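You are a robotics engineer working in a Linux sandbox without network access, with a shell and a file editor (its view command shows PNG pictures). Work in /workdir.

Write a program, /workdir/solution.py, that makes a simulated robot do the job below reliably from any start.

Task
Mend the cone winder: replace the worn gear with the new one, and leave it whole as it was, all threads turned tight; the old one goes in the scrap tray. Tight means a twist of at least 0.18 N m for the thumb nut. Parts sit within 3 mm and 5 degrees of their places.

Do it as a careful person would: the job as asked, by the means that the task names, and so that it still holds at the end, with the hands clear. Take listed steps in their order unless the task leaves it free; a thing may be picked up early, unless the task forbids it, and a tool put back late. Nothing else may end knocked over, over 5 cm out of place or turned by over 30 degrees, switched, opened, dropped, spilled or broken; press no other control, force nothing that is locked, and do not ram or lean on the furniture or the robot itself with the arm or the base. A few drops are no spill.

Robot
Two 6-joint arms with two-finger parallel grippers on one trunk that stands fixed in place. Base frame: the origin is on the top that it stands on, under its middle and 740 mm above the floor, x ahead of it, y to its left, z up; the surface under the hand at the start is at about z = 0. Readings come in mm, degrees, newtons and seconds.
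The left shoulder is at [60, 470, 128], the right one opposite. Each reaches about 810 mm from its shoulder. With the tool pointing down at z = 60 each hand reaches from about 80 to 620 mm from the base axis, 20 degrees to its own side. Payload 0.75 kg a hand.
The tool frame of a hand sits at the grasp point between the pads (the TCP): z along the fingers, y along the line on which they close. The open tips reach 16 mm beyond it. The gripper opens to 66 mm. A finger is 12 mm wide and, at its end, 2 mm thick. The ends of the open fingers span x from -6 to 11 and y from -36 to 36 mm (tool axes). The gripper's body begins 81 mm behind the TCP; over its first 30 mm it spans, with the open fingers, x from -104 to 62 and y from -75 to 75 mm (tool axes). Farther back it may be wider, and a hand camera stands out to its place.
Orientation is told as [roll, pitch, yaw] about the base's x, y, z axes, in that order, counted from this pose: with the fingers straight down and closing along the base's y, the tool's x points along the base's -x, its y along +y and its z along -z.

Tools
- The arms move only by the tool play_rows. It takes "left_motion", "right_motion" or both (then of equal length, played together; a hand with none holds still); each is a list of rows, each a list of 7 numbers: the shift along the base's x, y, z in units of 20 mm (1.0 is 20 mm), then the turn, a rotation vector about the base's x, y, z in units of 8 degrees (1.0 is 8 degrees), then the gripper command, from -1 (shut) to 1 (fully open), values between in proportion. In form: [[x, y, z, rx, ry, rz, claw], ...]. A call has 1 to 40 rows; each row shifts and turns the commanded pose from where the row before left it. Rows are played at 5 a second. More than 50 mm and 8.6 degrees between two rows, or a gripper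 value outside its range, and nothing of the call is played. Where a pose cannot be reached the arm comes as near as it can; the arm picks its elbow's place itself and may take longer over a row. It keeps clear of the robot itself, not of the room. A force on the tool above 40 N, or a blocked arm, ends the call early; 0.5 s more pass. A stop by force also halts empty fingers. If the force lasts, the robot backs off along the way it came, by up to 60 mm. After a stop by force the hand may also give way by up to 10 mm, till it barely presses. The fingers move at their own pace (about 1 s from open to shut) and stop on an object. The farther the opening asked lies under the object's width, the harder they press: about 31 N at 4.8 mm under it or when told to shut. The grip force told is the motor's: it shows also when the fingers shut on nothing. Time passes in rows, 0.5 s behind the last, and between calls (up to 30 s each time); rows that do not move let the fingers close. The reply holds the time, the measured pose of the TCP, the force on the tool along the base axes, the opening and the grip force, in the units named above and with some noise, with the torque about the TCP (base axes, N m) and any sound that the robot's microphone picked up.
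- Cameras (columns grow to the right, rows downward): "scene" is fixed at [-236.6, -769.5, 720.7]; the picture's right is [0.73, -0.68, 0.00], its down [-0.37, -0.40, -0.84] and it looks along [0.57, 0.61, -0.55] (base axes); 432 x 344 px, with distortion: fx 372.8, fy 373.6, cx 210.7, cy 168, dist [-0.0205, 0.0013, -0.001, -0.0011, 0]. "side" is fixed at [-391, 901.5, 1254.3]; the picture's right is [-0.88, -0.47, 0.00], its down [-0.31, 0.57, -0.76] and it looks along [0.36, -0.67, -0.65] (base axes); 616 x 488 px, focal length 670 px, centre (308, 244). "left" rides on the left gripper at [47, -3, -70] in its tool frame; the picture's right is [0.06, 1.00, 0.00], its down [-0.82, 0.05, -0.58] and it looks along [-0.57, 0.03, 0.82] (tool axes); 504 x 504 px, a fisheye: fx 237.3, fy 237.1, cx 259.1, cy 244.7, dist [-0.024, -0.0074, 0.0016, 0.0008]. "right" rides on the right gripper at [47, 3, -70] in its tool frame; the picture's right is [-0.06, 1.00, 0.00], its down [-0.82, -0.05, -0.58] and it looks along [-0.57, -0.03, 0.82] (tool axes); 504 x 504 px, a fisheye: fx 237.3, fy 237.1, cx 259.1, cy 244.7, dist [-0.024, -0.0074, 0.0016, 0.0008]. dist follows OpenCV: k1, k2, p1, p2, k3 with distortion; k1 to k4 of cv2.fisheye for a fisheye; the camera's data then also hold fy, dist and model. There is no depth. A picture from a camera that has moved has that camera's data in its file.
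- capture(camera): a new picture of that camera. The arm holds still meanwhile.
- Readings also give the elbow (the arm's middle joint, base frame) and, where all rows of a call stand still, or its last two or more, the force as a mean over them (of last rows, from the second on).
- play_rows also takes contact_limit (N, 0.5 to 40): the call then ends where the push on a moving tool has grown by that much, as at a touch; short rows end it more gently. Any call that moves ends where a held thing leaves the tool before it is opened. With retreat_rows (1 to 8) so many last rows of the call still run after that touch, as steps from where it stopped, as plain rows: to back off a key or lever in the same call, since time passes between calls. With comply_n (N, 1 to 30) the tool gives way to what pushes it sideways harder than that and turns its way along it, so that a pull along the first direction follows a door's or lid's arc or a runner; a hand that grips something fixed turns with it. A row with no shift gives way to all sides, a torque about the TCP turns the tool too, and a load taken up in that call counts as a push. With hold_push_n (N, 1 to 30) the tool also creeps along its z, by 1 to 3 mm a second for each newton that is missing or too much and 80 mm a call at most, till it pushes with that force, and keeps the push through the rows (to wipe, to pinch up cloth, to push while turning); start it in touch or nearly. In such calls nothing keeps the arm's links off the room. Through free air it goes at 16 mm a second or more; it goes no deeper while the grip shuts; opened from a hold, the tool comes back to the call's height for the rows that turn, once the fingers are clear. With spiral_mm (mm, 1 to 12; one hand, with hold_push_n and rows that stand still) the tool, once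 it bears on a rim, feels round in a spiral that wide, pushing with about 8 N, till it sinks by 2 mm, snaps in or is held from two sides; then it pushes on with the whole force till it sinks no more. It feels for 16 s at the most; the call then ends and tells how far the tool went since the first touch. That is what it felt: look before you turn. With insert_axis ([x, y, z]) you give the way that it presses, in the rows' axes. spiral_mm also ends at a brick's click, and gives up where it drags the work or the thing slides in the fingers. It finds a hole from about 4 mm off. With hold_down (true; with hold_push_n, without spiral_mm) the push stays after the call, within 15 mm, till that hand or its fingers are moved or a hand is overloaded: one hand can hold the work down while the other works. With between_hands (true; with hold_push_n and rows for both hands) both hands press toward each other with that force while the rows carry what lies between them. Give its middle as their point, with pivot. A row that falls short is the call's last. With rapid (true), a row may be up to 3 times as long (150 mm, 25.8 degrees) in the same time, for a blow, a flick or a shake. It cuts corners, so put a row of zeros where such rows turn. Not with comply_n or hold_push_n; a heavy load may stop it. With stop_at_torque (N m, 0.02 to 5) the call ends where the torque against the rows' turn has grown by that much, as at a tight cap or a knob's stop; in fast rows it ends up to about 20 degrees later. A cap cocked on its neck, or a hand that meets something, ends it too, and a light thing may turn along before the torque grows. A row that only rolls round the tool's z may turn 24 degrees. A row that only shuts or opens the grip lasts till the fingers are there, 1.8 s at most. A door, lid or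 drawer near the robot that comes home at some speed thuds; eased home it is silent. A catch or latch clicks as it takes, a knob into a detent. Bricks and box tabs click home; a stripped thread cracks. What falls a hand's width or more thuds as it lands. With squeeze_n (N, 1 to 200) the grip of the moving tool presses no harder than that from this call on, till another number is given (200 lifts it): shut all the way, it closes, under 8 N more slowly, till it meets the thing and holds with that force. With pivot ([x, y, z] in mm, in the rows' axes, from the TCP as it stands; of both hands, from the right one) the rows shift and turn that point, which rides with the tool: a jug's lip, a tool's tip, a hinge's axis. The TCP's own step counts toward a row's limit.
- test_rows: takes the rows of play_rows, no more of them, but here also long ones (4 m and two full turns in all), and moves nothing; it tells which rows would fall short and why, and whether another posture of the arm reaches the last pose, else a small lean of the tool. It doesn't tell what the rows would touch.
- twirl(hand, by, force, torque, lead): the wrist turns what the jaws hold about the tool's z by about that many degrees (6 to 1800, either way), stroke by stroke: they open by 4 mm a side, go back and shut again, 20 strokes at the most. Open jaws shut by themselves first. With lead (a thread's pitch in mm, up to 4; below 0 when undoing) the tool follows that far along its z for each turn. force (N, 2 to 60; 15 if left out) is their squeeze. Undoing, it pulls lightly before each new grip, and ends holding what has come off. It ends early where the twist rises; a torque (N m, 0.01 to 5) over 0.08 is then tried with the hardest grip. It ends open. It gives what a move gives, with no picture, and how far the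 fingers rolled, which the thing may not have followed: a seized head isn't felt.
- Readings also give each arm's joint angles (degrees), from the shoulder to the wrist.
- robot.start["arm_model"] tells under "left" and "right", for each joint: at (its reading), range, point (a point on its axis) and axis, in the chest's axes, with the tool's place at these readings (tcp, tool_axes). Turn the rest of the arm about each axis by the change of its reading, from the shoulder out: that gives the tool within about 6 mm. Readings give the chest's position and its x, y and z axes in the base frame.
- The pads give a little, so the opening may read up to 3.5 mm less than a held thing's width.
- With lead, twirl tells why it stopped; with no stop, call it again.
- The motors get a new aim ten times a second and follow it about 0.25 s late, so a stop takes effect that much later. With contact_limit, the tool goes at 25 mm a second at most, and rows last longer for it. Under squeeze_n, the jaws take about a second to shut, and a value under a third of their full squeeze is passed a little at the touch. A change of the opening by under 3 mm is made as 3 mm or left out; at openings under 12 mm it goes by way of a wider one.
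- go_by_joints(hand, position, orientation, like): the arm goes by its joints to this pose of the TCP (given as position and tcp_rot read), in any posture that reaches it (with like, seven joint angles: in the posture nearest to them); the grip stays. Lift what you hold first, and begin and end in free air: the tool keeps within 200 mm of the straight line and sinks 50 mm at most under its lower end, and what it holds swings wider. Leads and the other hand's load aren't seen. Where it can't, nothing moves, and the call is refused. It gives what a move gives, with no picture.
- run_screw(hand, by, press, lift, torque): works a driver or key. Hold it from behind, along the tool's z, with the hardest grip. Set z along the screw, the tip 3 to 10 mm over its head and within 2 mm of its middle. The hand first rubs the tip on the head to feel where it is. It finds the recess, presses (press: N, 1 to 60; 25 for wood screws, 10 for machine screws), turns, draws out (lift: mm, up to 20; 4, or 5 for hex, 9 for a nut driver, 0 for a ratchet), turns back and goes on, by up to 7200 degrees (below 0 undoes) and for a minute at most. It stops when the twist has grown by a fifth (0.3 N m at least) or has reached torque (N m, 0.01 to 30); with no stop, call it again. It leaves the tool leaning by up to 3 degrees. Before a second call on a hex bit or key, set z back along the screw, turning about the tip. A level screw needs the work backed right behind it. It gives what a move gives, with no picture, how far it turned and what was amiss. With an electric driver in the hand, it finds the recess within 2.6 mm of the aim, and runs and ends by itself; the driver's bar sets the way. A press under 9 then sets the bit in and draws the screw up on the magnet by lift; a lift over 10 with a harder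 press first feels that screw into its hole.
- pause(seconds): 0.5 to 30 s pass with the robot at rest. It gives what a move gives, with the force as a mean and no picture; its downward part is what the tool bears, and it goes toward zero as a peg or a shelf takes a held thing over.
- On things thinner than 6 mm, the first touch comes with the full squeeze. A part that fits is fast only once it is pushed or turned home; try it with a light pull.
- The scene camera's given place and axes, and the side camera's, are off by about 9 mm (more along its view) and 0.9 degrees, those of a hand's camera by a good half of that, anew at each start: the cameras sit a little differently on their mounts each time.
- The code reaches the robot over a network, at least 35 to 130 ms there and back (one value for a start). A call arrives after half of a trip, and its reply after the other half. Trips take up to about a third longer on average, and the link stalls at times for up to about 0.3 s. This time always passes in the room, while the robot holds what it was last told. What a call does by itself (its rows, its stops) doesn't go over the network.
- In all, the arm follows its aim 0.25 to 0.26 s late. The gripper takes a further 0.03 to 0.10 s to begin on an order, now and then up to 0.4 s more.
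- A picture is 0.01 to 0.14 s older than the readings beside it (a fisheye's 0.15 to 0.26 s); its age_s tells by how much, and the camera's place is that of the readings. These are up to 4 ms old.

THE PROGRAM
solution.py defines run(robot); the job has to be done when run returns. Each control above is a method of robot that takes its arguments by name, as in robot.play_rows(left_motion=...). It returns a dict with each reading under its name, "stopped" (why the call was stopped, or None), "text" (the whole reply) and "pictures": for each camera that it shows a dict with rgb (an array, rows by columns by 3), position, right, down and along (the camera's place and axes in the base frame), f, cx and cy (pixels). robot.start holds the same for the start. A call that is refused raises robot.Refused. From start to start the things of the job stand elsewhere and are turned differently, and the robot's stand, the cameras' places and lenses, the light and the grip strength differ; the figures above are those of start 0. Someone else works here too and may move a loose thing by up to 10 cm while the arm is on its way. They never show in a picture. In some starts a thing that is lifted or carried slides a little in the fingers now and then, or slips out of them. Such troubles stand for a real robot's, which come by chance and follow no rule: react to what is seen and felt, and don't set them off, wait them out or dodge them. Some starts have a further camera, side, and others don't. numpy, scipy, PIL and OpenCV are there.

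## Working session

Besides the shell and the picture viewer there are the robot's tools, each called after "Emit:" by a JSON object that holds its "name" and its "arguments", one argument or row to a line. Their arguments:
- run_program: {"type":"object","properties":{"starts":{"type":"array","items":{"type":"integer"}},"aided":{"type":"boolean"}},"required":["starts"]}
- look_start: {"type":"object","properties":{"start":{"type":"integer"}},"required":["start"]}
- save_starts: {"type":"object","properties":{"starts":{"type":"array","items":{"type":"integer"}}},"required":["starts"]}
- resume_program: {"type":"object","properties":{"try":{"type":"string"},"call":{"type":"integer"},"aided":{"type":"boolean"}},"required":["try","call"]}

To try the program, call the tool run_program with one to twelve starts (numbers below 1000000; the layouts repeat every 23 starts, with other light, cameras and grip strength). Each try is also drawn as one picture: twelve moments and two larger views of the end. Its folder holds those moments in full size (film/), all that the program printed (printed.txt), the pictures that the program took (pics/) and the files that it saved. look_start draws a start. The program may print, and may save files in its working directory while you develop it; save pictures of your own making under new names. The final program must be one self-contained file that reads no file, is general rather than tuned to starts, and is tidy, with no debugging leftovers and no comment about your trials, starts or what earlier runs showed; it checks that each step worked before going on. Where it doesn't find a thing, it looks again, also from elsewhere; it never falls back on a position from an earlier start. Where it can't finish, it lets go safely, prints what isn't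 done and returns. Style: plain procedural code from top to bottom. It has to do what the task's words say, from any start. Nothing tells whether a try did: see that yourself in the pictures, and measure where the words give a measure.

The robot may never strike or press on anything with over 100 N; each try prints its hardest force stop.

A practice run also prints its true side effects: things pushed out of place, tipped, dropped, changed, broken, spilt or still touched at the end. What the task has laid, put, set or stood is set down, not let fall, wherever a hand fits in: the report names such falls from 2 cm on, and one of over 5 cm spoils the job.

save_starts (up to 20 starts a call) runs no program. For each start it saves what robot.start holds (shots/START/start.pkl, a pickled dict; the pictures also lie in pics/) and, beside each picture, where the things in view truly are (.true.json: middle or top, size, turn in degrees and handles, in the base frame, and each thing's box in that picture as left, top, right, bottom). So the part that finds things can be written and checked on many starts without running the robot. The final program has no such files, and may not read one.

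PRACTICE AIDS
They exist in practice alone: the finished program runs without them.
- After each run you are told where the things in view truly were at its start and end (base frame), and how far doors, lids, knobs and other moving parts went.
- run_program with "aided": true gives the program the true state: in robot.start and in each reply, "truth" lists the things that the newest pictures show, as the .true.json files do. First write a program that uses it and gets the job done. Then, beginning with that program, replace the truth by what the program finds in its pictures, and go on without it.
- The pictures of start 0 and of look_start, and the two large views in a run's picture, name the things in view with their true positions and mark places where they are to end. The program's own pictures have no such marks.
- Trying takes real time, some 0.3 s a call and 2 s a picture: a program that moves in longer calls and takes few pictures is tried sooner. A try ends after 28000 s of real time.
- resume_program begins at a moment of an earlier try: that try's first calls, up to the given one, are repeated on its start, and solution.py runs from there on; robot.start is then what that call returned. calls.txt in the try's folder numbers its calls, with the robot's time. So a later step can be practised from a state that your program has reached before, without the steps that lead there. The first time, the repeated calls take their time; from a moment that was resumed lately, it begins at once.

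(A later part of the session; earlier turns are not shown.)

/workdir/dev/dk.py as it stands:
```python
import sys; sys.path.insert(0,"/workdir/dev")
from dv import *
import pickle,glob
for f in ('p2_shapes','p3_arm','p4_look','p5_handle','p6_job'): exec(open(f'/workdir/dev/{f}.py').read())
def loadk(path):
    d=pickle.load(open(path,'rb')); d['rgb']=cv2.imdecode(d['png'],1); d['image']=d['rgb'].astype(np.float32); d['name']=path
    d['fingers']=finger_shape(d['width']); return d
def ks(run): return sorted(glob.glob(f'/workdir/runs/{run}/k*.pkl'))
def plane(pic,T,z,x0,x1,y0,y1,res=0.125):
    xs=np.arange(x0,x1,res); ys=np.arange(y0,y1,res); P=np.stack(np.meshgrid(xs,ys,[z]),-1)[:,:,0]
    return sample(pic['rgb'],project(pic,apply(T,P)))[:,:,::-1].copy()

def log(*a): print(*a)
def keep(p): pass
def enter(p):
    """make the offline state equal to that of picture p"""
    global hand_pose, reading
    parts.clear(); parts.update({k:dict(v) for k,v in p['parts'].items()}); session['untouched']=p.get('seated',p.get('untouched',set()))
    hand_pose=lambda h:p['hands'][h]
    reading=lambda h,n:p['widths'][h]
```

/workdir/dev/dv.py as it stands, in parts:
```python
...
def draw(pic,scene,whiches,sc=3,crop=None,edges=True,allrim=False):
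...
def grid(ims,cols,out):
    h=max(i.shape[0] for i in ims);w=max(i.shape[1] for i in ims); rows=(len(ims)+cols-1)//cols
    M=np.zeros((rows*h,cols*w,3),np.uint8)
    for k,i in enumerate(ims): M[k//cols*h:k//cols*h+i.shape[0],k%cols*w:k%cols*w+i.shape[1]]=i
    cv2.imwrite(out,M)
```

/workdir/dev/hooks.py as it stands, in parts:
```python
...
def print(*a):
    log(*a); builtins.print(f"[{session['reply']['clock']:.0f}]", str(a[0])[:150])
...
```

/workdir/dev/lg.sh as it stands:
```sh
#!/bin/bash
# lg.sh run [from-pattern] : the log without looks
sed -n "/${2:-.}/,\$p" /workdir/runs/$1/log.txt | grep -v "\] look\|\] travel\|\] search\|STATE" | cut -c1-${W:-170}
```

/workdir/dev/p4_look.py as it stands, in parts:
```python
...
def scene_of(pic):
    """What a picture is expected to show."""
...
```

Emit:
{"name": "run_program", "arguments": {
  "starts": [1,3,9,13,6,8]
}}

```text
start 1: the program ran to its end; ended at 1088 s after 635 calls; force stops 0; side effects: none; picture: runs/040_start1/film.png
truly, at the start (base frame, mm): drive gear middle [255.0, 82.0, 58.0], turned -90.0 degrees; spindle gear middle [255.0, -40.0, 58.0], turned -90.0 degrees; new gear middle [161.0, -240.0, 19.0], turned -94.0 degrees; bridge plate middle [255.0, 30.0, 62.0], turned -90.0 degrees; thumb nut middle [255.0, 10.0, 75.0], turned -90.0 degrees; winding head middle [255.0, -40.0, 104.0], turned -90.0 degrees; winder crank middle [255.0, 99.0, 96.0], turned -90.0 degrees; worn gear middle [255.0, 10.0, 44.0], turned -84.0 degrees; scrap tray top [270.0, -340.0, 15.0], turned -90.0 degrees; cone winder base middle [255.0, 30.0, 44.0], turned -90.0 degrees; scrap tray middle [270.0, -340.0, 22.0], turned -90.0 degrees; cone winder project board middle [320.0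, -70.0, 6.0], turned -90.0 degrees; cone winder leaflet middle [580.0, -402.0, 133.0], turned -91.0 degrees; blue t-shirt middle [422.0, 421.0, 34.0], its own corners (two of the hem, then the upper outer ends) [[422.0, 352.0, 2.0], [422.0, 409.0, 1.0], [516.0, 450.0, 1.0], [340.0, 362.0, 5.0]], the middle of its top edge [427.0, 512.0, 2.0], 21% lying open; paper tape roll middle [650.0, 220.0, 8.0], turned -90.0 degrees; ribbon reel middle [640.0, 315.0, 11.0], turned -20.0 degrees
truly, at the end (base frame, mm): drive gear middle [255.0, 82.0, 58.0], turned -92.0 degrees; spindle gear middle [255.0, -40.0, 58.0], turned -89.0 degrees; new gear middle [255.0, 10.0, 44.0], turned 161.0 degrees; bridge plate middle [256.0, 30.0, 62.0], turned -90.0 degrees; thumb nut middle [255.0, 10.0, 75.0], turned 168.0 degrees; winding head middle [255.0, -40.0, 103.0], turned -92.0 degrees; winder crank middle [254.0, 99.0, 96.0], turned -86.0 degrees; worn gear middle [271.0, -338.0, 27.0], turned -87.0 degrees; scrap tray top [270.0, -340.0, 15.0], turned -90.0 degrees; scrap tray middle [270.0, -340.0, 22.0], turned -90.0 degrees; cone winder project board middle [320.0, -70.0, 6.0], turned -90.0 degrees; cone winder base middle [255.0, 30.0, 44.0], turned -90.0 degrees; blue t-shirt middle [422.0, 421.0, 34.0], its own corners (two of the hem, then the upper outer ends) [[422.0, 352.0, 2.0], [422.0, 409.0, 1.0], [516.0, 450.0, 1.0], [340.0, 362.0, 5.0]], the middle of its top edge [427.0, 512.0, 2.0], 21% lying open; cone winder leaflet middle [580.0, -402.0, 133.0], turned -91.0 degrees; ribbon reel middle [640.0, 315.0, 11.0], turned -20.0 degrees; yarn cake middle [630.0, 430.0, 30.0], turned -70.0 degrees
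[403] Mishap: the left arm was stopped (stopped in row 8 (left hand): the held thing left the tool; the commanded pose is now the measured one)
[446] Mishap: the left arm was stopped on its way (stopped in row 5 (left hand): the held thing left the tool; the commanded pose is now the measured one)
[495] Mishap: the bridge is not where it was
[592] Mishap: the new gear is not where it was
[1088] The cone winder is mended, and the worn gear is in the scrap tray.

start 3: the program ran to its end; ended at 1038 s after 603 calls; force stops 0; side effects: none; picture: runs/040_start3/film.png
truly, at the start (base frame, mm): drive gear middle [255.0, 82.0, 58.0], turned -90.0 degrees; spindle gear middle [255.0, -40.0, 58.0], turned -90.0 degrees; new gear middle [148.0, -176.0, 17.0], turned 3.0 degrees; bridge plate middle [255.0, 30.0, 62.0], turned -90.0 degrees; thumb nut middle [255.0, 10.0, 75.0], turned -90.0 degrees; winding head middle [255.0, -40.0, 104.0], turned -90.0 degrees; winder crank middle [255.0, 99.0, 96.0], turned -90.0 degrees; worn gear middle [255.0, 10.0, 44.0], turned -84.0 degrees; scrap tray top [270.0, -340.0, 15.0], turned -90.0 degrees; cone winder base middle [255.0, 30.0, 44.0], turned -90.0 degrees; cone winder project board middle [320.0, -70.0, 6.0], turned -90.0 degrees; scrap tray middle [270.0, -340.0, 22.0], turned -90.0 degrees; cone winder leaflet middle [585.0, -390.0, 133.0], turned -90.0 degrees; paper tape roll middle [650.0, 220.0, 8.0], turned -90.0 degrees; blue t-shirt middle [422.0, 421.0, 34.0], its own corners (two of the hem, then the upper outer ends) [[422.0, 352.0, 2.0], [422.0, 409.0, 1.0], [516.0, 450.0, 1.0], [340.0, 362.0, 5.0]], the middle of its top edge [427.0, 512.0, 2.0], 21% lying open; ribbon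 reel middle [640.0, 315.0, 11.0], turned -20.0 degrees
truly, at the end (base frame, mm): drive gear middle [255.0, 81.0, 58.0], turned -91.0 degrees; spindle gear middle [255.0, -41.0, 58.0], turned -92.0 degrees; new gear middle [254.0, 9.0, 44.0], turned -73.0 degrees; bridge plate middle [255.0, 29.0, 62.0], turned -90.0 degrees; thumb nut middle [255.0, 9.0, 75.0], turned 123.0 degrees; winding head middle [255.0, -41.0, 103.0], turned -92.0 degrees; winder crank middle [255.0, 98.0, 96.0], turned -90.0 degrees; worn gear middle [270.0, -340.0, 27.0], turned -85.0 degrees; scrap tray top [270.0, -340.0, 15.0], turned -90.0 degrees; scrap tray middle [270.0, -340.0, 22.0], turned -90.0 degrees; cone winder project board middle [320.0, -71.0, 6.0], turned -90.0 degrees; cone winder base middle [255.0, 29.0, 44.0], turned -90.0 degrees; blue t-shirt middle [422.0, 421.0, 34.0], its own corners (two of the hem, then the upper outer ends) [[422.0, 352.0, 2.0], [422.0, 409.0, 1.0], [516.0, 450.0, 1.0], [340.0, 362.0, 5.0]], the middle of its top edge [427.0, 512.0, 2.0], 21% lying open; cone winder leaflet middle [585.0, -390.0, 133.0], turned -90.0 degrees; ribbon reel middle [640.0, 315.0, 11.0], turned -20.0 degrees; paper tape roll middle [650.0, 220.0, 8.0], turned -90.0 degrees
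[1038] The cone winder is mended, and the worn gear is in the scrap tray.

start 9: the program ran to its end; ended at 1155 s after 677 calls; force stops 0; side effects: none; picture: runs/040_start9/film.png
truly, at the start (base frame, mm): drive gear middle [205.0, 132.0, 58.0], turned -90.0 degrees; spindle gear middle [205.0, 10.0, 58.0], turned -90.0 degrees; new gear middle [138.0, -124.0, 23.0], turned 19.0 degrees; bridge plate middle [205.0, 80.0, 62.0], turned -90.0 degrees; thumb nut middle [205.0, 60.0, 75.0], turned -90.0 degrees; winding head middle [205.0, 10.0, 104.0], turned -90.0 degrees; winder crank middle [205.0, 149.0, 96.0], turned -90.0 degrees; worn gear middle [205.0, 60.0, 44.0], turned -84.0 degrees; scrap tray top [220.0, -290.0, 15.0], turned -90.0 degrees; cone winder project board middle [270.0, -20.0, 6.0], turned -90.0 degrees; cone winder base middle [205.0, 80.0, 44.0], turned -90.0 degrees; scrap tray middle [220.0, -290.0, 22.0], turned -90.0 degrees; cone winder leaflet middle [531.0, -393.0, 133.0], turned -89.0 degrees; blue t-shirt middle [372.0, 471.0, 34.0], its own corners (two of the hem, then the upper outer ends) [[372.0, 402.0, 2.0], [372.0, 459.0, 1.0], [466.0, 500.0, 1.0], [290.0, 412.0, 5.0]], the middle of its top edge [377.0, 562.0, 2.0], 21% lying open; paper tape roll middle [600.0, 270.0, 8.0], turned -90.0 degrees; ribbon reel middle [590.0, 365.0, 11.0], turned -20.0 degrees
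truly, at the end (base frame, mm): drive gear middle [204.0, 128.0, 58.0], turned -90.0 degrees; spindle gear middle [202.0, 6.0, 58.0], turned -91.0 degrees; new gear middle [203.0, 56.0, 44.0], turned 24.0 degrees; bridge plate middle [204.0, 75.0, 62.0], turned -91.0 degrees; thumb nut middle [203.0, 56.0, 75.0], turned 138.0 degrees; winding head middle [202.0, 6.0, 103.0], turned -93.0 degrees; winder crank middle [204.0, 145.0, 96.0], turned -89.0 degrees; worn gear middle [219.0, -290.0, 27.0], turned -85.0 degrees; scrap tray top [220.0, -290.0, 15.0], turned -90.0 degrees; scrap tray middle [220.0, -290.0, 22.0], turned -90.0 degrees; cone winder project board middle [270.0, -20.0, 6.0], turned -90.0 degrees; cone winder base middle [203.0, 76.0, 44.0], turned -91.0 degrees; blue t-shirt middle [372.0, 471.0, 34.0], its own corners (two of the hem, then the upper outer ends) [[372.0, 402.0, 2.0], [372.0, 459.0, 1.0], [466.0, 500.0, 1.0], [290.0, 412.0, 5.0]], the middle of its top edge [377.0, 562.0, 2.0], 21% lying open; cone winder leaflet middle [531.0, -393.0, 133.0], turned -89.0 degrees; ribbon reel middle [590.0, 365.0, 11.0], turned -20.0 degrees; paper tape roll middle [600.0, 270.0, 8.0], turned -90.0 degrees
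[298] Mishap: the fingers shut to 30 mm on the nut
[626] Mishap: the bridge does not go down
[1155] The cone winder is mended, and the worn gear is in the scrap tray.

start 13: the program ran to its end; ended at 1010 s after 586 calls; force stops 0; side effects: none; picture: runs/040_start13/film.png
truly, at the start (base frame, mm): drive gear middle [205.0, 132.0, 58.0], turned -90.0 degrees; spindle gear middle [205.0, 10.0, 58.0], turned -90.0 degrees; new gear middle [168.0, -166.0, 23.0], turned -54.0 degrees; bridge plate middle [205.0, 80.0, 62.0], turned -90.0 degrees; thumb nut middle [205.0, 60.0, 75.0], turned -90.0 degrees; winding head middle [205.0, 10.0, 104.0], turned -90.0 degrees; winder crank middle [205.0, 149.0, 96.0], turned -90.0 degrees; worn gear middle [205.0, 60.0, 44.0], turned -84.0 degrees; scrap tray top [220.0, -290.0, 15.0], turned -90.0 degrees; cone winder base middle [205.0, 80.0, 44.0], turned -90.0 degrees; cone winder project board middle [270.0, -20.0, 6.0], turned -90.0 degrees; scrap tray middle [220.0, -290.0, 22.0], turned -90.0 degrees; cone winder leaflet middle [531.0, -382.0, 133.0], turned -90.0 degrees; blue t-shirt middle [372.0, 471.0, 34.0], its own corners (two of the hem, then the upper outer ends) [[372.0, 402.0, 2.0], [372.0, 459.0, 1.0], [466.0, 500.0, 1.0], [290.0, 412.0, 5.0]], the middle of its top edge [377.0, 562.0, 2.0], 21% lying open; paper tape roll middle [600.0, 270.0, 8.0], turned -90.0 degrees; ribbon reel middle [590.0, 365.0, 11.0], turned -20.0 degrees
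truly, at the end (base frame, mm): drive gear middle [205.0, 130.0, 58.0], turned -93.0 degrees; spindle gear middle [205.0, 8.0, 58.0], turned -92.0 degrees; new gear middle [205.0, 59.0, 44.0], turned -55.0 degrees; bridge plate middle [205.0, 79.0, 62.0], turned -90.0 degrees; thumb nut middle [205.0, 58.0, 75.0], turned 142.0 degrees; winding head middle [205.0, 8.0, 103.0], turned -91.0 degrees; winder crank middle [205.0, 147.0, 96.0], turned -91.0 degrees; worn gear middle [220.0, -291.0, 27.0], turned -85.0 degrees; scrap tray top [220.0, -290.0, 15.0], turned -90.0 degrees; scrap tray middle [220.0, -290.0, 22.0], turned -90.0 degrees; cone winder project board middle [270.0, -21.0, 6.0], turned -90.0 degrees; cone winder base middle [205.0, 78.0, 44.0], turned -90.0 degrees; blue t-shirt middle [372.0, 471.0, 34.0], its own corners (two of the hem, then the upper outer ends) [[372.0, 402.0, 2.0], [372.0, 459.0, 1.0], [466.0, 500.0, 1.0], [290.0, 412.0, 5.0]], the middle of its top edge [377.0, 562.0, 2.0], 21% lying open; cone winder leaflet middle [531.0, -382.0, 133.0], turned -90.0 degrees; ribbon reel middle [590.0, 365.0, 11.0], turned -20.0 degrees; paper tape roll middle [600.0, 270.0, 8.0], turned -90.0 degrees
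[1010] The cone winder is mended, and the worn gear is in the scrap tray.

start 6: the program ran to its end; ended at 999 s after 588 calls; force stops 0; side effects: none; picture: runs/040_start6/film.png
truly, at the start (base frame, mm): drive gear middle [255.0, 82.0, 58.0], turned -90.0 degrees; spindle gear middle [255.0, -40.0, 58.0], turned -90.0 degrees; new gear middle [174.0, -173.0, 22.0], turned -114.0 degrees; bridge plate middle [255.0, 30.0, 62.0], turned -90.0 degrees; thumb nut middle [255.0, 10.0, 75.0], turned -90.0 degrees; winding head middle [255.0, -40.0, 104.0], turned -90.0 degrees; winder crank middle [255.0, 99.0, 96.0], turned -90.0 degrees; worn gear middle [255.0, 10.0, 44.0], turned -84.0 degrees; scrap tray top [304.0, -251.0, 15.0], turned 172.0 degrees; scrap tray middle [304.0, -251.0, 22.0], turned 172.0 degrees; cone winder base middle [255.0, 30.0, 44.0], turned -90.0 degrees; cone winder project board middle [320.0, -70.0, 6.0], turned -90.0 degrees; cone winder leaflet middle [581.0, -390.0, 133.0], turned -92.0 degrees; blue t-shirt middle [422.0, 421.0, 34.0], its own corners (two of the hem, then the upper outer ends) [[422.0, 352.0, 2.0], [422.0, 409.0, 1.0], [516.0, 450.0, 1.0], [340.0, 362.0, 5.0]], the middle of its top edge [427.0, 512.0, 2.0], 21% lying open; paper tape roll middle [650.0, 220.0, 8.0], turned -90.0 degrees; ribbon reel middle [640.0, 315.0, 11.0], turned -20.0 degrees
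truly, at the end (base frame, mm): drive gear middle [255.0, 82.0, 58.0], turned -90.0 degrees; spindle gear middle [255.0, -40.0, 58.0], turned -90.0 degrees; new gear middle [255.0, 10.0, 44.0], turned 169.0 degrees; bridge plate middle [255.0, 30.0, 62.0], turned -90.0 degrees; thumb nut middle [255.0, 10.0, 75.0], turned 159.0 degrees; winding head middle [255.0, -40.0, 103.0], turned -90.0 degrees; winder crank middle [255.0, 99.0, 96.0], turned -91.0 degrees; worn gear middle [304.0, -251.0, 27.0], turned -83.0 degrees; scrap tray top [304.0, -251.0, 15.0], turned 172.0 degrees; scrap tray middle [304.0, -251.0, 22.0], turned 172.0 degrees; cone winder project board middle [320.0, -70.0, 6.0], turned -90.0 degrees; cone winder base middle [255.0, 30.0, 44.0], turned -90.0 degrees; blue t-shirt middle [422.0, 421.0, 34.0], its own corners (two of the hem, then the upper outer ends) [[422.0, 352.0, 2.0], [422.0, 409.0, 1.0], [516.0, 450.0, 1.0], [340.0, 362.0, 5.0]], the middle of its top edge [427.0, 512.0, 2.0], 21% lying open; cone winder leaflet middle [581.0, -390.0, 133.0], turned -92.0 degrees; ribbon reel middle [640.0, 315.0, 11.0], turned -20.0 degrees; paper tape roll middle [650.0, 220.0, 8.0], turned -90.0 degrees
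[999] The cone winder is mended, and the worn gear is in the scrap tray.

start 8: the program ran to its end; ended at 1171 s after 675 calls; force stops 0; side effects: none; picture: runs/040_start8/film.png
truly, at the start (base frame, mm): drive gear middle [255.0, 82.0, 58.0], turned -90.0 degrees; spindle gear middle [255.0, -40.0, 58.0], turned -90.0 degrees; new gear middle [171.0, -212.0, 21.0], turned 118.0 degrees; bridge plate middle [255.0, 30.0, 62.0], turned -90.0 degrees; thumb nut middle [255.0, 10.0, 75.0], turned -90.0 degrees; winding head middle [255.0, -40.0, 104.0], turned -90.0 degrees; winder crank middle [255.0, 99.0, 96.0], turned -90.0 degrees; worn gear middle [255.0, 10.0, 44.0], turned -84.0 degrees; scrap tray top [270.0, -340.0, 15.0], turned -90.0 degrees; cone winder base middle [255.0, 30.0, 44.0], turned -90.0 degrees; scrap tray middle [270.0, -340.0, 22.0], turned -90.0 degrees; cone winder project board middle [320.0, -70.0, 6.0], turned -90.0 degrees; cone winder leaflet middle [589.0, -390.0, 133.0], turned -90.0 degrees; blue t-shirt middle [422.0, 421.0, 34.0], its own corners (two of the hem, then the upper outer ends) [[422.0, 352.0, 2.0], [422.0, 409.0, 1.0], [516.0, 450.0, 1.0], [340.0, 362.0, 5.0]], the middle of its top edge [427.0, 512.0, 2.0], 21% lying open
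truly, at the end (base frame, mm): drive gear middle [238.0, 72.0, 58.0], turned -109.0 degrees; spindle gear middle [202.0, -45.0, 58.0], turned -108.0 degrees; new gear middle [216.0, 3.0, 44.0], turned 44.0 degrees; bridge plate middle [222.0, 22.0, 62.0], turned -107.0 degrees; thumb nut middle [217.0, 3.0, 75.0], turned 15.0 degrees; winding head middle [201.0, -44.0, 103.0], turned -156.0 degrees; winder crank middle [243.0, 88.0, 96.0], turned -107.0 degrees; worn gear middle [271.0, -339.0, 27.0], turned -102.0 degrees; scrap tray top [270.0, -340.0, 15.0], turned -90.0 degrees; scrap tray middle [270.0, -340.0, 22.0], turned -90.0 degrees; cone winder project board middle [320.0, -70.0, 6.0], turned -90.0 degrees; cone winder base middle [222.0, 22.0, 44.0], turned -107.0 degrees; blue t-shirt middle [422.0, 421.0, 34.0], its own corners (two of the hem, then the upper outer ends) [[422.0, 352.0, 2.0], [422.0, 409.0, 1.0], [516.0, 450.0, 1.0], [340.0, 362.0, 5.0]], the middle of its top edge [427.0, 512.0, 2.0], 21% lying open; cone winder leaflet middle [589.0, -390.0, 133.0], turned -90.0 degrees; ribbon reel middle [640.0, 315.0, 11.0], turned -20.0 degrees; yarn cake middle [630.0, 430.0, 30.0], turned -70.0 degrees
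[123] Mishap: the head has slipped out of the fingers
[194] Mishap: the winder has moved
[1171] The cone winder is mended, and the worn gear is in the scrap tray.
```

```bash
cd /workdir; sed -n '/STEP 4/,/STEP 6/p' runs/040_start8/log.txt | grep -v "\] search" | cut -c1-220 | head -90
```

```text
[79] STEP 4 pull_off head -85 30
[81] travel left [ 19. 232. 195.] [  1.  13. 116.] 85 at 195
[86] look left bo89/89 ba98/117 br77/78 nu57/77 he87/87 cr95/109 [-0.2  -0.26 -0.01 -0.04 -0.08 -0.06] [ -1.  13. 115.] [-0.07  0.05  0.01] [-0.07 -0.    0.02]
[90] trim 1 [1.73 0.46 0.61] [ 0.11  0.61  1.51 -0.24]
[91] steady left [ 0.93 11.77 98.85] [-15.3   16.32  84.47] F [2.0, -3.4, 12.1] M [0.02, 0.15, -0.07] w 16.3 0.3 None []
[92] travel right [  19. -384.  130.] [  3. -86. 139.] -85 at 139
[96] look right bo165/165 ba137/173 br43/44 nu25/61 he73/73 cr14/14 [ 0.03  0.11  0.4   0.06 -0.1  -0.03] [  3. -86. 138.] [-0.3   0.07  0.15] [-0.07  0.01  0.02]
[96] look right bo165/165 ba137/173 br43/44 nu24/62 he73/73 cr14/14 [ 0.03  0.04  0.35  0.06 -0.09 -0.02] [  3. -86. 138.] [-0.34 -0.01  0.19] [-0.07  0.01  0.02]
[96] look right bo164/164 ba137/173 br43/44 nu24/62 he73/73 cr14/14 [ 0.03 -0.02  0.34  0.06 -0.1  -0.02] [  3. -86. 138.] [-0.34 -0.08  0.19] [-0.07  0.01  0.02]
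[96] look right bo165/165 ba137/173 br43/44 nu23/61 he73/73 cr14/14 [ 0.04  0.11  0.36  0.05 -0.09 -0.02] [  3. -86. 138.] [-0.33  0.06  0.19] [-0.07  0.01  0.02]
[99] look right bo120/120 ba122/152 br50/50 nu30/68 he49/50 cr19/19 [-0.08  0.05  0.34 -0.06 -0.12  0.03] [  1. -68. 109.] [-0.23  0.09  0.16] [-0.08 -0.01  0.03]
[99] look right bo119/119 ba120/152 br50/50 nu29/66 he49/50 cr19/19 [-0.05  0.03  0.29 -0.04 -0.09  0.02] [  1. -68. 109.] [-0.22  0.08  0.17] [-0.08 -0.01  0.03]
[99] look right bo119/119 ba120/152 br50/50 nu29/67 he49/50 cr19/19 [-0.05 -0.04  0.29 -0.04 -0.09  0.03] [  1. -68. 109.] [-0.22 -0.    0.17] [-0.08 -0.01  0.03]
[99] look right bo119/119 ba120/152 br50/50 nu29/66 he49/50 cr19/19 [-0.05  0.11  0.29 -0.04 -0.09  0.02] [  1. -68. 109.] [-0.22  0.17  0.17] [-0.08 -0.01  0.03]
[105] trim 2 [0.78 0.14 0.58] [-0.59 -0.32 -0.96 -0.48]
[107] shut head right [  0.59 -57.52  92.71] [ 22.83  23.97 -82.33] F [0.0, 2.1, 3.1] M [0.01, 0.16, 0.04] w 34.6 32.6 None []
[110] pull right [  3.07 -53.44 134.87] [ 25.17  24.75 -82.35] F [-0.6, -0.4, -3.1] M [0.07, -0.03, -0.02] w 31.0 19.8 None ['heard: pop']
[110] look right bo82/82 ba17/19 br3/3 nu0/0 cr0/0 [ 0.18 -0.36 -0.4   0.03  0.07 -0.03] [  3. -53. 135.] [-0.27  0.1   0.13] [-0.08 -0.01  0.04]
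[110] grip head 32 0.39 [-4.54  0.09  2.5   0.24 12.33  0.01] 18
[114] travel left [  3.  33. 156.] [ 20. 230. 195.] 45 at 195
[120] travel right [  3. -53. 149.] [ 100. -164.   56.] -85 at 149
[123] look right bo69/69 ba14/16 br4/4 nu0/0 cr0/0 [-0.26  0.34  0.21 -0.04 -0.04  0.01] [  99. -165.   64.] [-0.17  0.03  0.14] [-0.33  0.17  0.1 ]
[123] Mishap: the head has slipped out of the fingers
[130] travel right [ 100. -165.   95.] [  20. -230.  195.] -40 at 195
[135] travel right [  19. -230.  196.] [ 106. -200.  130.] -80 at 196
[139] look right bo112/112 ba0/0 br0/0 nu0/0 cr0/0 [-0.05 -0.06  0.03 -0.01 -0.02  0.03] [ 106. -201.  128.] [-0.24 -0.04  0.14] [-0.24 -0.04  0.14]
[140] travel right [ 106. -201.  128.] [ 105. -203.  130.] -80 at 130
[142] look right bo113/113 ba0/0 br0/0 nu0/0 cr0/0 [-0.06 -0.05 -0.02 -0.03  0.03  0.01] [ 103. -203.  131.] [-0.24 -0.04  0.14] [-0.24 -0.04  0.14]
[142] confirm head 63 1.0 [  98.58 -168.12   10.6 ] [ 0.07 -0.18 57.3 ] [ 0.02  0.08  0.18 -0.01  0.21  0.06]
[143] travel right [ 102. -204.  131.] [  99. -172.   91.] -80 at 131
[145] look right bo97/97 ba0/0 br0/0 nu0/0 cr0/0 [-0.03  0.01 -0.03 -0.02  0.03  0.01] [  98. -170.   90.] [-0.24 -0.05  0.14] [-0.24 -0.05  0.14]
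[145] confirm head 87 1.0 [  98.52 -168.48   11.29] [ 0.06 -0.04 57.3 ] [-0.06 -0.35  0.69 -0.13 -0.   -0.06]
[147] look right bo80/81 ba6/6 br0/0 nu0/0 cr0/0 [-0.34  0.7   0.19  0.   -0.04  0.  ] [ 101. -173.   54.] [-0.11 -0.24  0.16] [-0.25 -0.05  0.14]
[147] confirm head 87 0.91 [  98.42 -168.38   11.23] [ 0.04  0.44 57.3 ] [-0.1   0.1  -0.06 -0.48 -0.02  0.11]
[151] trim 1 [0.29 0.06 0.29] [ 0.17  0.11 -0.29  0.52]
[153] shut head right [  99.05 -171.84   37.14] [ -0.57  -0.12 -80.52] F [-0.2, -0.1, -0.2] M [-0.02, -0.01, 0.0] w 34.6 33.4 None []
[155] travel right [  98. -172.   49.] [ 101. -169.   53.] -80 at 53
[156] look right bo64/64 ba7/7 br0/0 nu0/0 cr0/0 [-0.28  0.54 -0.1   0.   -0.06  0.02] [  98. -170.   52.] [ 0.05 -0.39  0.2 ] [-0.12 -0.23  0.17]
[156] grip head 76 0.8 [-0.37  0.06 -0.23 -0.09 -0.04 -0.01] 0
[159] down head right [ 100.44 -167.53   36.82] [  0.18   0.23 -80.52] F [-1.2, -0.6, 9.1] M [0.06, 0.26, 0.0] w 34.6 33.0 None []
[163] STATE 4 162.6
[163] STEP 5 pull_off crank 90 10
[164] travel right [ 100. -167.   74.] [  1. -16. 115.] -85 at 115
[167] look right bo149/149 ba143/191 br97/129 nu32/80 cr90/104 [ 0.53 -1.08 -0.17  0.02  0.09 -0.04] [ 29. -23. 120.] [-0.08 -0.09 -0.09] [-0.12 -0.23  0.17]
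[167] look right bo151/151 ba144/192 br95/129 nu32/79 cr89/103 [ 0.27 -0.23 -0.11 -0.04  0.03 -0.05] [ 29. -23. 120.] [-0.28  0.63 -0.12] [-0.12 -0.23  0.17]
[167] look right bo151/151 ba144/192 br94/129 nu32/79 cr89/103 [ 0.26 -0.29 -0.11 -0.04  0.03 -0.05] [ 29. -23. 120.] [-0.28  0.56 -0.12] [-0.12 -0.23  0.17]
[167] look right bo151/151 ba144/192 br95/129 nu32/79 cr89/103 [ 0.26 -0.17 -0.12 -0.05  0.03 -0.05] [ 29. -23. 120.] [-0.28  0.7  -0.12] [-0.12 -0.23  0.17]
[184] trim 5 [1.19 0.82 0.9 ] [-1.55 -0.04 -1.3   0.81]
[188] steady right [  1.3  -14.6   95.75] [ 26.5   28.4  -81.56] F [3.7, 3.6, 10.7] M [0.23, -0.18, -0.03] w 27.2 32.6 None []
[189] travel left [ 20. 230. 193.] [ -0.  87. 145.] 90 at 193
[194] look left bo91/124 ba0/165 br5/113 nu2/87 cr3/105 [ 0.09  0.36  0.   -0.02  0.1  -0.07] [ -1.  88. 144.] [-0.5  -0.11  0.21] [-0.13  0.1   0.02]
[194] look left bo92/124 ba7/161 br4/109 nu7/87 cr6/103 [-0.05  0.05 -0.07  0.03  0.05 -0.05] [ -1.  88. 144.] [-6.   -1.31  0.53] [-0.13  0.1   0.02]
[194] look left bo92/124 ba5/153 br12/102 nu1/82 cr31/82 [-0.09  0.09 -0.12  0.03  0.04 -0.05] [ -1.  88. 144.] [ -2.44 -12.13   1.41] [-0.13  0.1   0.02]
[194] look left bo92/124 ba9/171 br10/122 nu7/93 cr3/107 [-0.08  0.02 -0.06  0.03  0.05 -0.05] [ -1.  88. 144.] [-1.56 13.24  1.53] [-0.13  0.1   0.02]
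[194] look left bo88/88 ba138/176 br115/116 nu81/101 cr95/105 [-0.1   0.08 -0.11  0.03  0.03 -0.05] [ -1.  88. 144.] [-38.03  -7.13 -17.14] [-0.13  0.1   0.02]
[194] Mishap: the winder has moved
[199] travel left [ -0.  87. 174.] [ 20. 230. 195.] 45 at 195
[207] travel right [ -1. -14. 127.] [  20. -230.  195.] -40 at 195
[214] travel right [  19. -230.  194.] [-42. -23. 115.] -102 at 194
[221] look right bo113/116 ba120/151 br137/148 nu63/81 cr60/93 [ 0.27  0.21 -0.17  0.07  0.02  0.05] [-46. -22. 113.] [-38.07  -7.25 -17.03] [-37.93  -7.22 -17.1 ]
[221] look right bo111/115 ba119/151 br137/148 nu65/79 cr59/92 [ 0.18  0.06 -0.17  0.06  0.01  0.05] [-46. -22. 113.] [-38.15  -7.41 -17.04] [-37.93  -7.22 -17.1 ]
[221] look right bo111/115 ba120/151 br137/148 nu64/79 cr60/92 [ 0.19 -0.   -0.17  0.06  0.01  0.04] [-46. -22. 113.] [-38.14  -7.48 -17.05] [-37.93  -7.22 -17.1 ]
[221] look right bo112/116 ba120/151 br137/147 nu63/79 cr59/92 [ 0.2   0.12 -0.17  0.06  0.01  0.05] [-46. -22. 113.] [-38.13  -7.33 -17.04] [-37.93  -7.22 -17.1 ]
[227] trim 2 [1.3  0.87 0.62] [ 1.12 -0.04 -1.18 -0.09]
[229] steady right [-42.77 -22.58  97.4 ] [ 31.18  25.38 -98.48] F [2.3, 4.3, 9.2] M [0.27, -0.1, -0.03] w 16.3 0.1 None []
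[230] travel left [ 21. 230. 194.] [-13.  76. 145.] 73 at 194
[234] look left bo77/77 ba153/178 br95/96 nu71/80 cr92/107 [-0.07 -0.12  0.07  0.02 -0.06  0.02] [-13.  76. 144.] [-38.14  -7.24 -17.11] [-38.09  -7.35 -17.09]
[236] look left bo66/66 ba120/150 br96/99 nu66/85 cr99/119 [-0.14  0.05  0.15 -0.04 -0.05 -0.01] [-14.  70. 110.] [-38.27  -7.11 -17.09] [-38.1   -7.29 -17.1 ]
[236] look left bo66/66 ba121/152 br96/99 nu65/86 cr99/119 [-0.07  0.06  0.13 -0.03 -0.03 -0.  ] [-14.  70. 110.] [-38.21  -7.1  -17.09] [-38.1   -7.29 -17.1 ]
[236] look left bo66/66 ba120/151 br96/99 nu64/86 cr99/119 [-0.09  0.01  0.13 -0.03 -0.04 -0.  ] [-14.  70. 110.] [-38.23  -7.17 -17.09] [-38.1   -7.29 -17.1 ]
[236] look left bo66/66 ba121/152 br96/100 nu67/86 cr99/119 [-0.06  0.12  0.12 -0.04 -0.03 -0.  ] [-14.  70. 110.] [-38.2   -7.04 -17.09] [-38.1   -7.29 -17.1 ]
[248] trim 6 [1.28 0.51 0.19] [-0.32 -0.69  1.69  0.23]
[250] shut crank left [-14.67  67.29  89.63] [-6.15  8.4  72.51] F [-0.9, 1.1, 0.0] M [-0.03, 0.02, -0.01] w 25.0 32.8 None []
[252] pull left [-12.45  63.32 125.51] [-7.99  8.86 72.29] F [0.2, 0.5, -3.4] M [-0.13, -0.07, -0.01] w 25.0 33.2 None ['heard: pop']
[252] look left bo49/49 ba120/147 br69/69 nu73/85 [-0.04  0.06  0.06  0.01 -0.03 -0.  ] [-12.  63. 126.] [-38.21  -7.4  -17.01] [-38.11  -7.26 -17.1 ]
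[252] grip crank 96 0.81 [ 0.76  0.03  0.14 -0.37 -0.32  0.43] 10
[256] travel right [-50. -57. 148.] [  20. -230.  195.] -40 at 195
[264] travel left [-11.  62. 137.] [-17. 195.  48.] 0 at 137
[272] look left bo51/51 ba30/59 br16/32 nu0/0 [-1.43  0.    0.04 -0.08  0.11 -0.19] [-14. 194.  46.] [-38.29  -7.38 -17.08] [-38.18  -7.43 -17.02]
[272] grip crank 109 0.9 [ 0.09 -0.06  0.06 -0.07 -0.06  0.18] 10
[275] down crank left [-15.82 194.59  32.25] [-0.11 39.1  -0.06] F [2.4, 1.9, 10.5] M [0.15, 0.13, -0.06] w 25.0 33.6 None []
[278] STATE 5 278.0
[278] STEP 6 take_nut_off right
```

View /workdir/runs/040_start8/film.png

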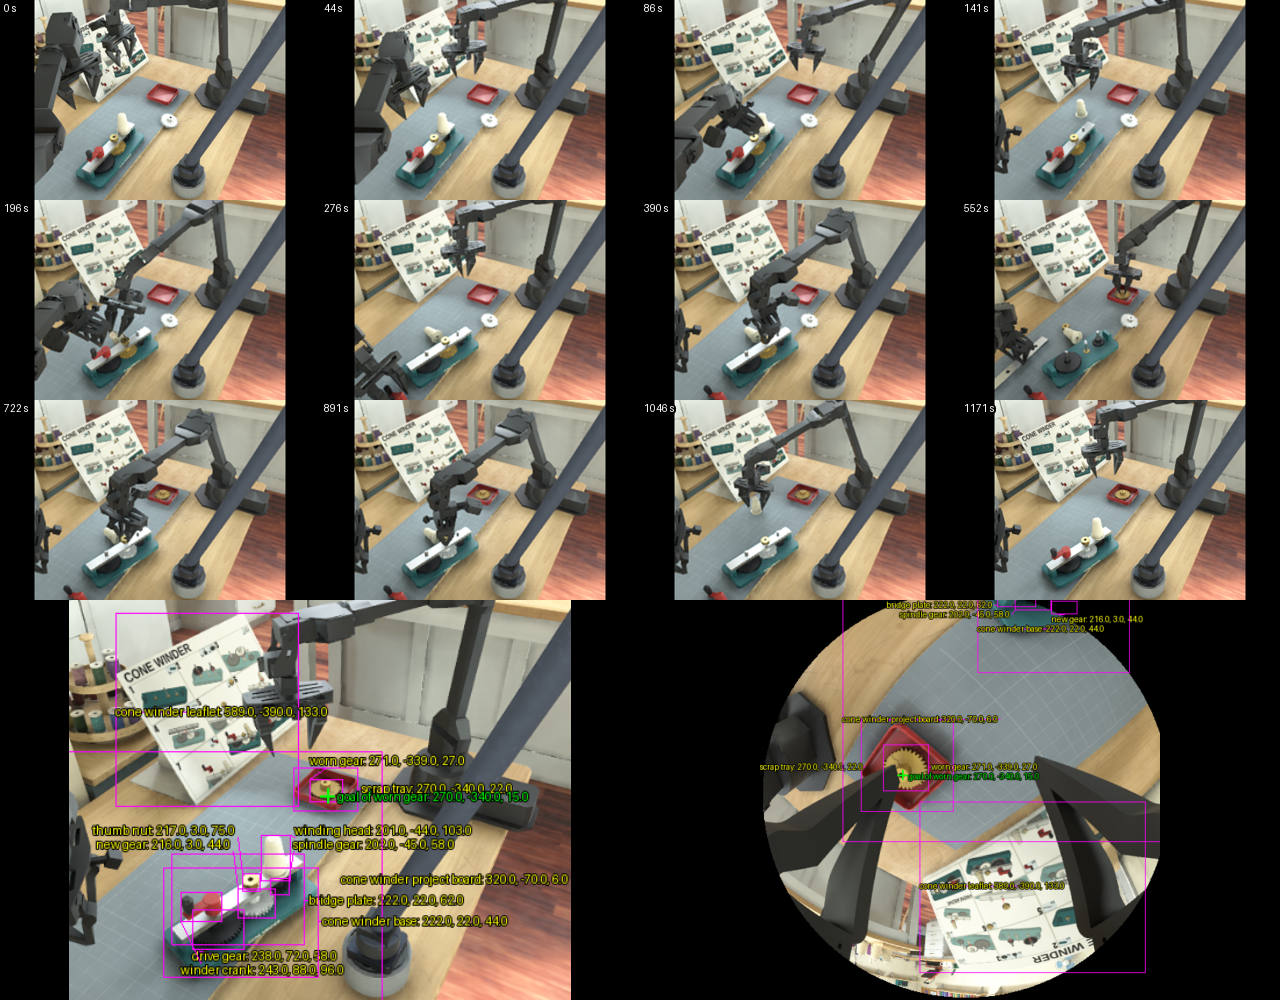

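```bash
cd /workdir; cat > /tmp/a1.py <<'E'
exec(open('/workdir/dev/dk.py').read())
# usage: run t0 t1 names scale cols
run,t0,t1=sys.argv[1],float(sys.argv[2]),float(sys.argv[3]); names=sys.argv[4].split(',')
ims=[]
for k in [k for k in ks(run) if t0<=float(k.split('/k')[-1][:6])<=t1]:
    p=loadk(k); enter(p); sc=scene_of(p)
    ims.append(draw(p,sc,[n for n in names if n in sc],sc=float(sys.argv[5]),allrim=True))
grid(ims,int(sys.argv[6]),'/workdir/v/a1.png'); print(len(ims))
E
cp /tmp/a1.py dev/showk.py; python3 dev/showk.py 040_start8 95 125 head 1.2 2; W=210 dev/lg.sh 040_start1 "STEP 7" | sed '/STEP 10/q'
```

```text
4
[371] STEP 7 take_bridge_off left
[395] trim 6 [1.   0.37 0.69] [ 0.82 -0.77  1.23 -0.13]
[397] shut bridge left [-0.54 26.41 74.49] [ 0.61 -0.04 90.11] F [-0.3, 1.6, -0.6] M [-0.05, -0.03, -0.01] w 29.4 30.9 None []
[403] Mishap: the left arm was stopped (stopped in row 8 (left hand): the held thing left the tool; the commanded pose is now the measured one)
[436] trim 5 [0.51 0.54 0.03] [-0.62 -0.2  -0.62 -0.08]
[438] shut bridge left [-0.58 25.97 76.24] [-0.64 -0.56 89.96] F [1.7, -1.5, -0.6] M [0.05, 0.03, -0.01] w 29.4 30.9 None []
[444] grip bridge 253 0.94 [-0.49  0.22  0.41  0.02  0.19 -0.02] 0
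[446] Mishap: the left arm was stopped on its way (stopped in row 5 (left hand): the held thing left the tool; the commanded pose is now the measured one)
[491] confirm bridge 158 0.68 [-2.17  9.43 83.45] [17.69 -0.16 54.5 ] [-4.22 -2.43  3.73 -1.26  1.84 -0.66]
[495] confirm bridge 148 0.53 [-2.09  8.07 84.89] [17.55  1.69 54.52] [ 0.08 -1.35  1.44 -1.71 -0.14  0.71]
[495] Mishap: the bridge is not where it was
[519] confirm bridge 230 0.79 [-3.57  4.37 80.59] [14.18 -1.42 55.5 ] [-1.19  0.84  3.09 -2.21 -1.77 -0.1 ]
[521] confirm bridge 225 0.82 [-2.27  3.42 82.95] [10.81 -0.67 56.27] [ 1.3  -0.95  2.36 -0.73 -3.46  0.19]
[526] trim 2 [1.05 0.56 0.38] [ 0.65  0.05 -1.26 -0.39]
[528] shut bridge left [  0.66  29.77 102.32] [ 5.08 11.76 90.11] F [-0.3, 0.7, 0.2] M [-0.05, -0.01, -0.03] w 30.6 31.1 None []
[530] grip bridge 205 0.78 [ 0.27  0.52 -0.13  0.03  0.47 -0.15] 4
[534] grip bridge 229 0.83 [-0.06  0.03 -0.01  0.04  0.01 -0.02] 4
[538] down bridge left [130.43 127.11  30.82] [-3.86  3.15 90.42] F [-0.6, 0.0, 6.4] M [0.12, 0.17, 0.01] w 30.4 31.0 None []
[538] STEP 8 scrap_worn_gear right
[554] trim 4 [0.48 0.31 0.61] [ 0.2  -0.68  0.53 -1.7 ]
[556] shut worn gear right [ 0.26 -2.33 58.44] [ -0.05   0.74 -78.28] F [0.4, 0.6, 0.4] M [-0.13, 0.03, 0.02] w 20.7 31.0 None []
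[564] grip worn gear 145 0.72 [-0.27  0.12 -0.27  0.06 -0.04 -4.18] 1
[569] confirm tray 76 0.72 [  14.43 -349.19   10.81] [ 0.04 -0.05 57.3 ] [ 0.11  0.42  0.05  0.   -0.   -0.  ]
[572] grip worn gear 142 0.67 [ 0.01 -0.01 -0.1   0.01 -0.12  0.07] 1
[572] confirm tray 82 0.86 [  14.67 -349.3    10.94] [ 0.04 -0.03 57.3 ] [ 0.24 -0.1   0.12 -0.03  0.    0.07]
[578] down worn gear right [  16.19 -350.71   41.24] [  0.19   0.84 -79.62] F [-2.6, -1.9, 17.7] M [-0.06, 0.19, 0.05] w 20.7 30.9 None []
[582] confirm worn gear 167 0.6 [  15.73 -348.     15.05] [ 0.16  0.01 57.3 ] [-0.24  0.09 -0.33 -0.21  0.2  -0.08]
[582] STEP 9 fit_loose new gear
[586] confirm new gear 274 0.93 [ -92.48 -249.87    6.76] [-12.46   0.05  55.93] [-0.69  0.35 -0.04  0.36  0.17  0.19]
[592] confirm new gear 4 0.01 [ -92.75 -249.41    6.69] [-12.41  -0.19  55.94] [-0.26  0.46 -0.07  0.45  0.05 -0.9 ]
[592] Mishap: the new gear is not where it was
[615] confirm new gear 305 1.0 [-113.71 -167.3     0.85] [-0.55 -0.28 57.3 ] [-0.37 -0.31  1.24  0.24 -0.64 -0.  ]
[619] confirm new gear 266 0.86 [-114.03 -167.88   -0.06] [-0.    0.15 57.3 ] [-0.32 -0.58 -0.91 -0.43  0.55 -0.08]
[622] confirm new gear 219 0.86 [-114.01 -167.7     0.12] [ 0.05  0.12 57.3 ] [ 0.02  0.18  0.18  0.03  0.05 -0.01]
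[632] trim 5 [0.79 0.38 0.41] [ 0.3  -0.89 -0.91 -0.98]
[634] shut new gear right [-113.63 -169.23   28.02] [ -0.09   0.63 -78.42] F [0.6, 0.4, 1.6] M [-0.05, 0.05, 0.0] w 20.0 30.9 None []
[635] grip new gear 188 0.91 [ 0.05  0.16 -0.3  -0.1   0.05 -0.26] 1
[640] grip new gear 188 0.92 [ 0.04  0.02 -0.15 -0.02 -0.11 -0.12] 1
[645] trim 2 [0.58 0.06 0.98] [ 0.05  0.3  -9.6  -0.48]
[645] grip new gear 187 0.94 [ 0.02 -0.   -0.02  0.01  0.01 -0.09] 1
[652] trim 4 [0.65 0.32 0.31] [-0.59 -0.51 -3.75 -1.08]
[652] over new gear [ 0.59  0.51 49.75  0.52  0.    0.  ]
[653] sunk new gear [ 0.55  0.09 41.56  0.26  0.    0.  ] [ 0.7 -0.1  1.2]
[660] in 0.4 right [ 0.18 -1.35 59.81] [ -0.13   0.81 -79.99] F [0.2, -0.7, 11.2] M [-0.22, -0.07, -0.02] w 20.0 30.9 None []
[664] seated new gear 181 0.85 [-0.18  0.06  0.2   0.13  0.    0.  ]
[664] STEP 10 fit_loose bridge
```

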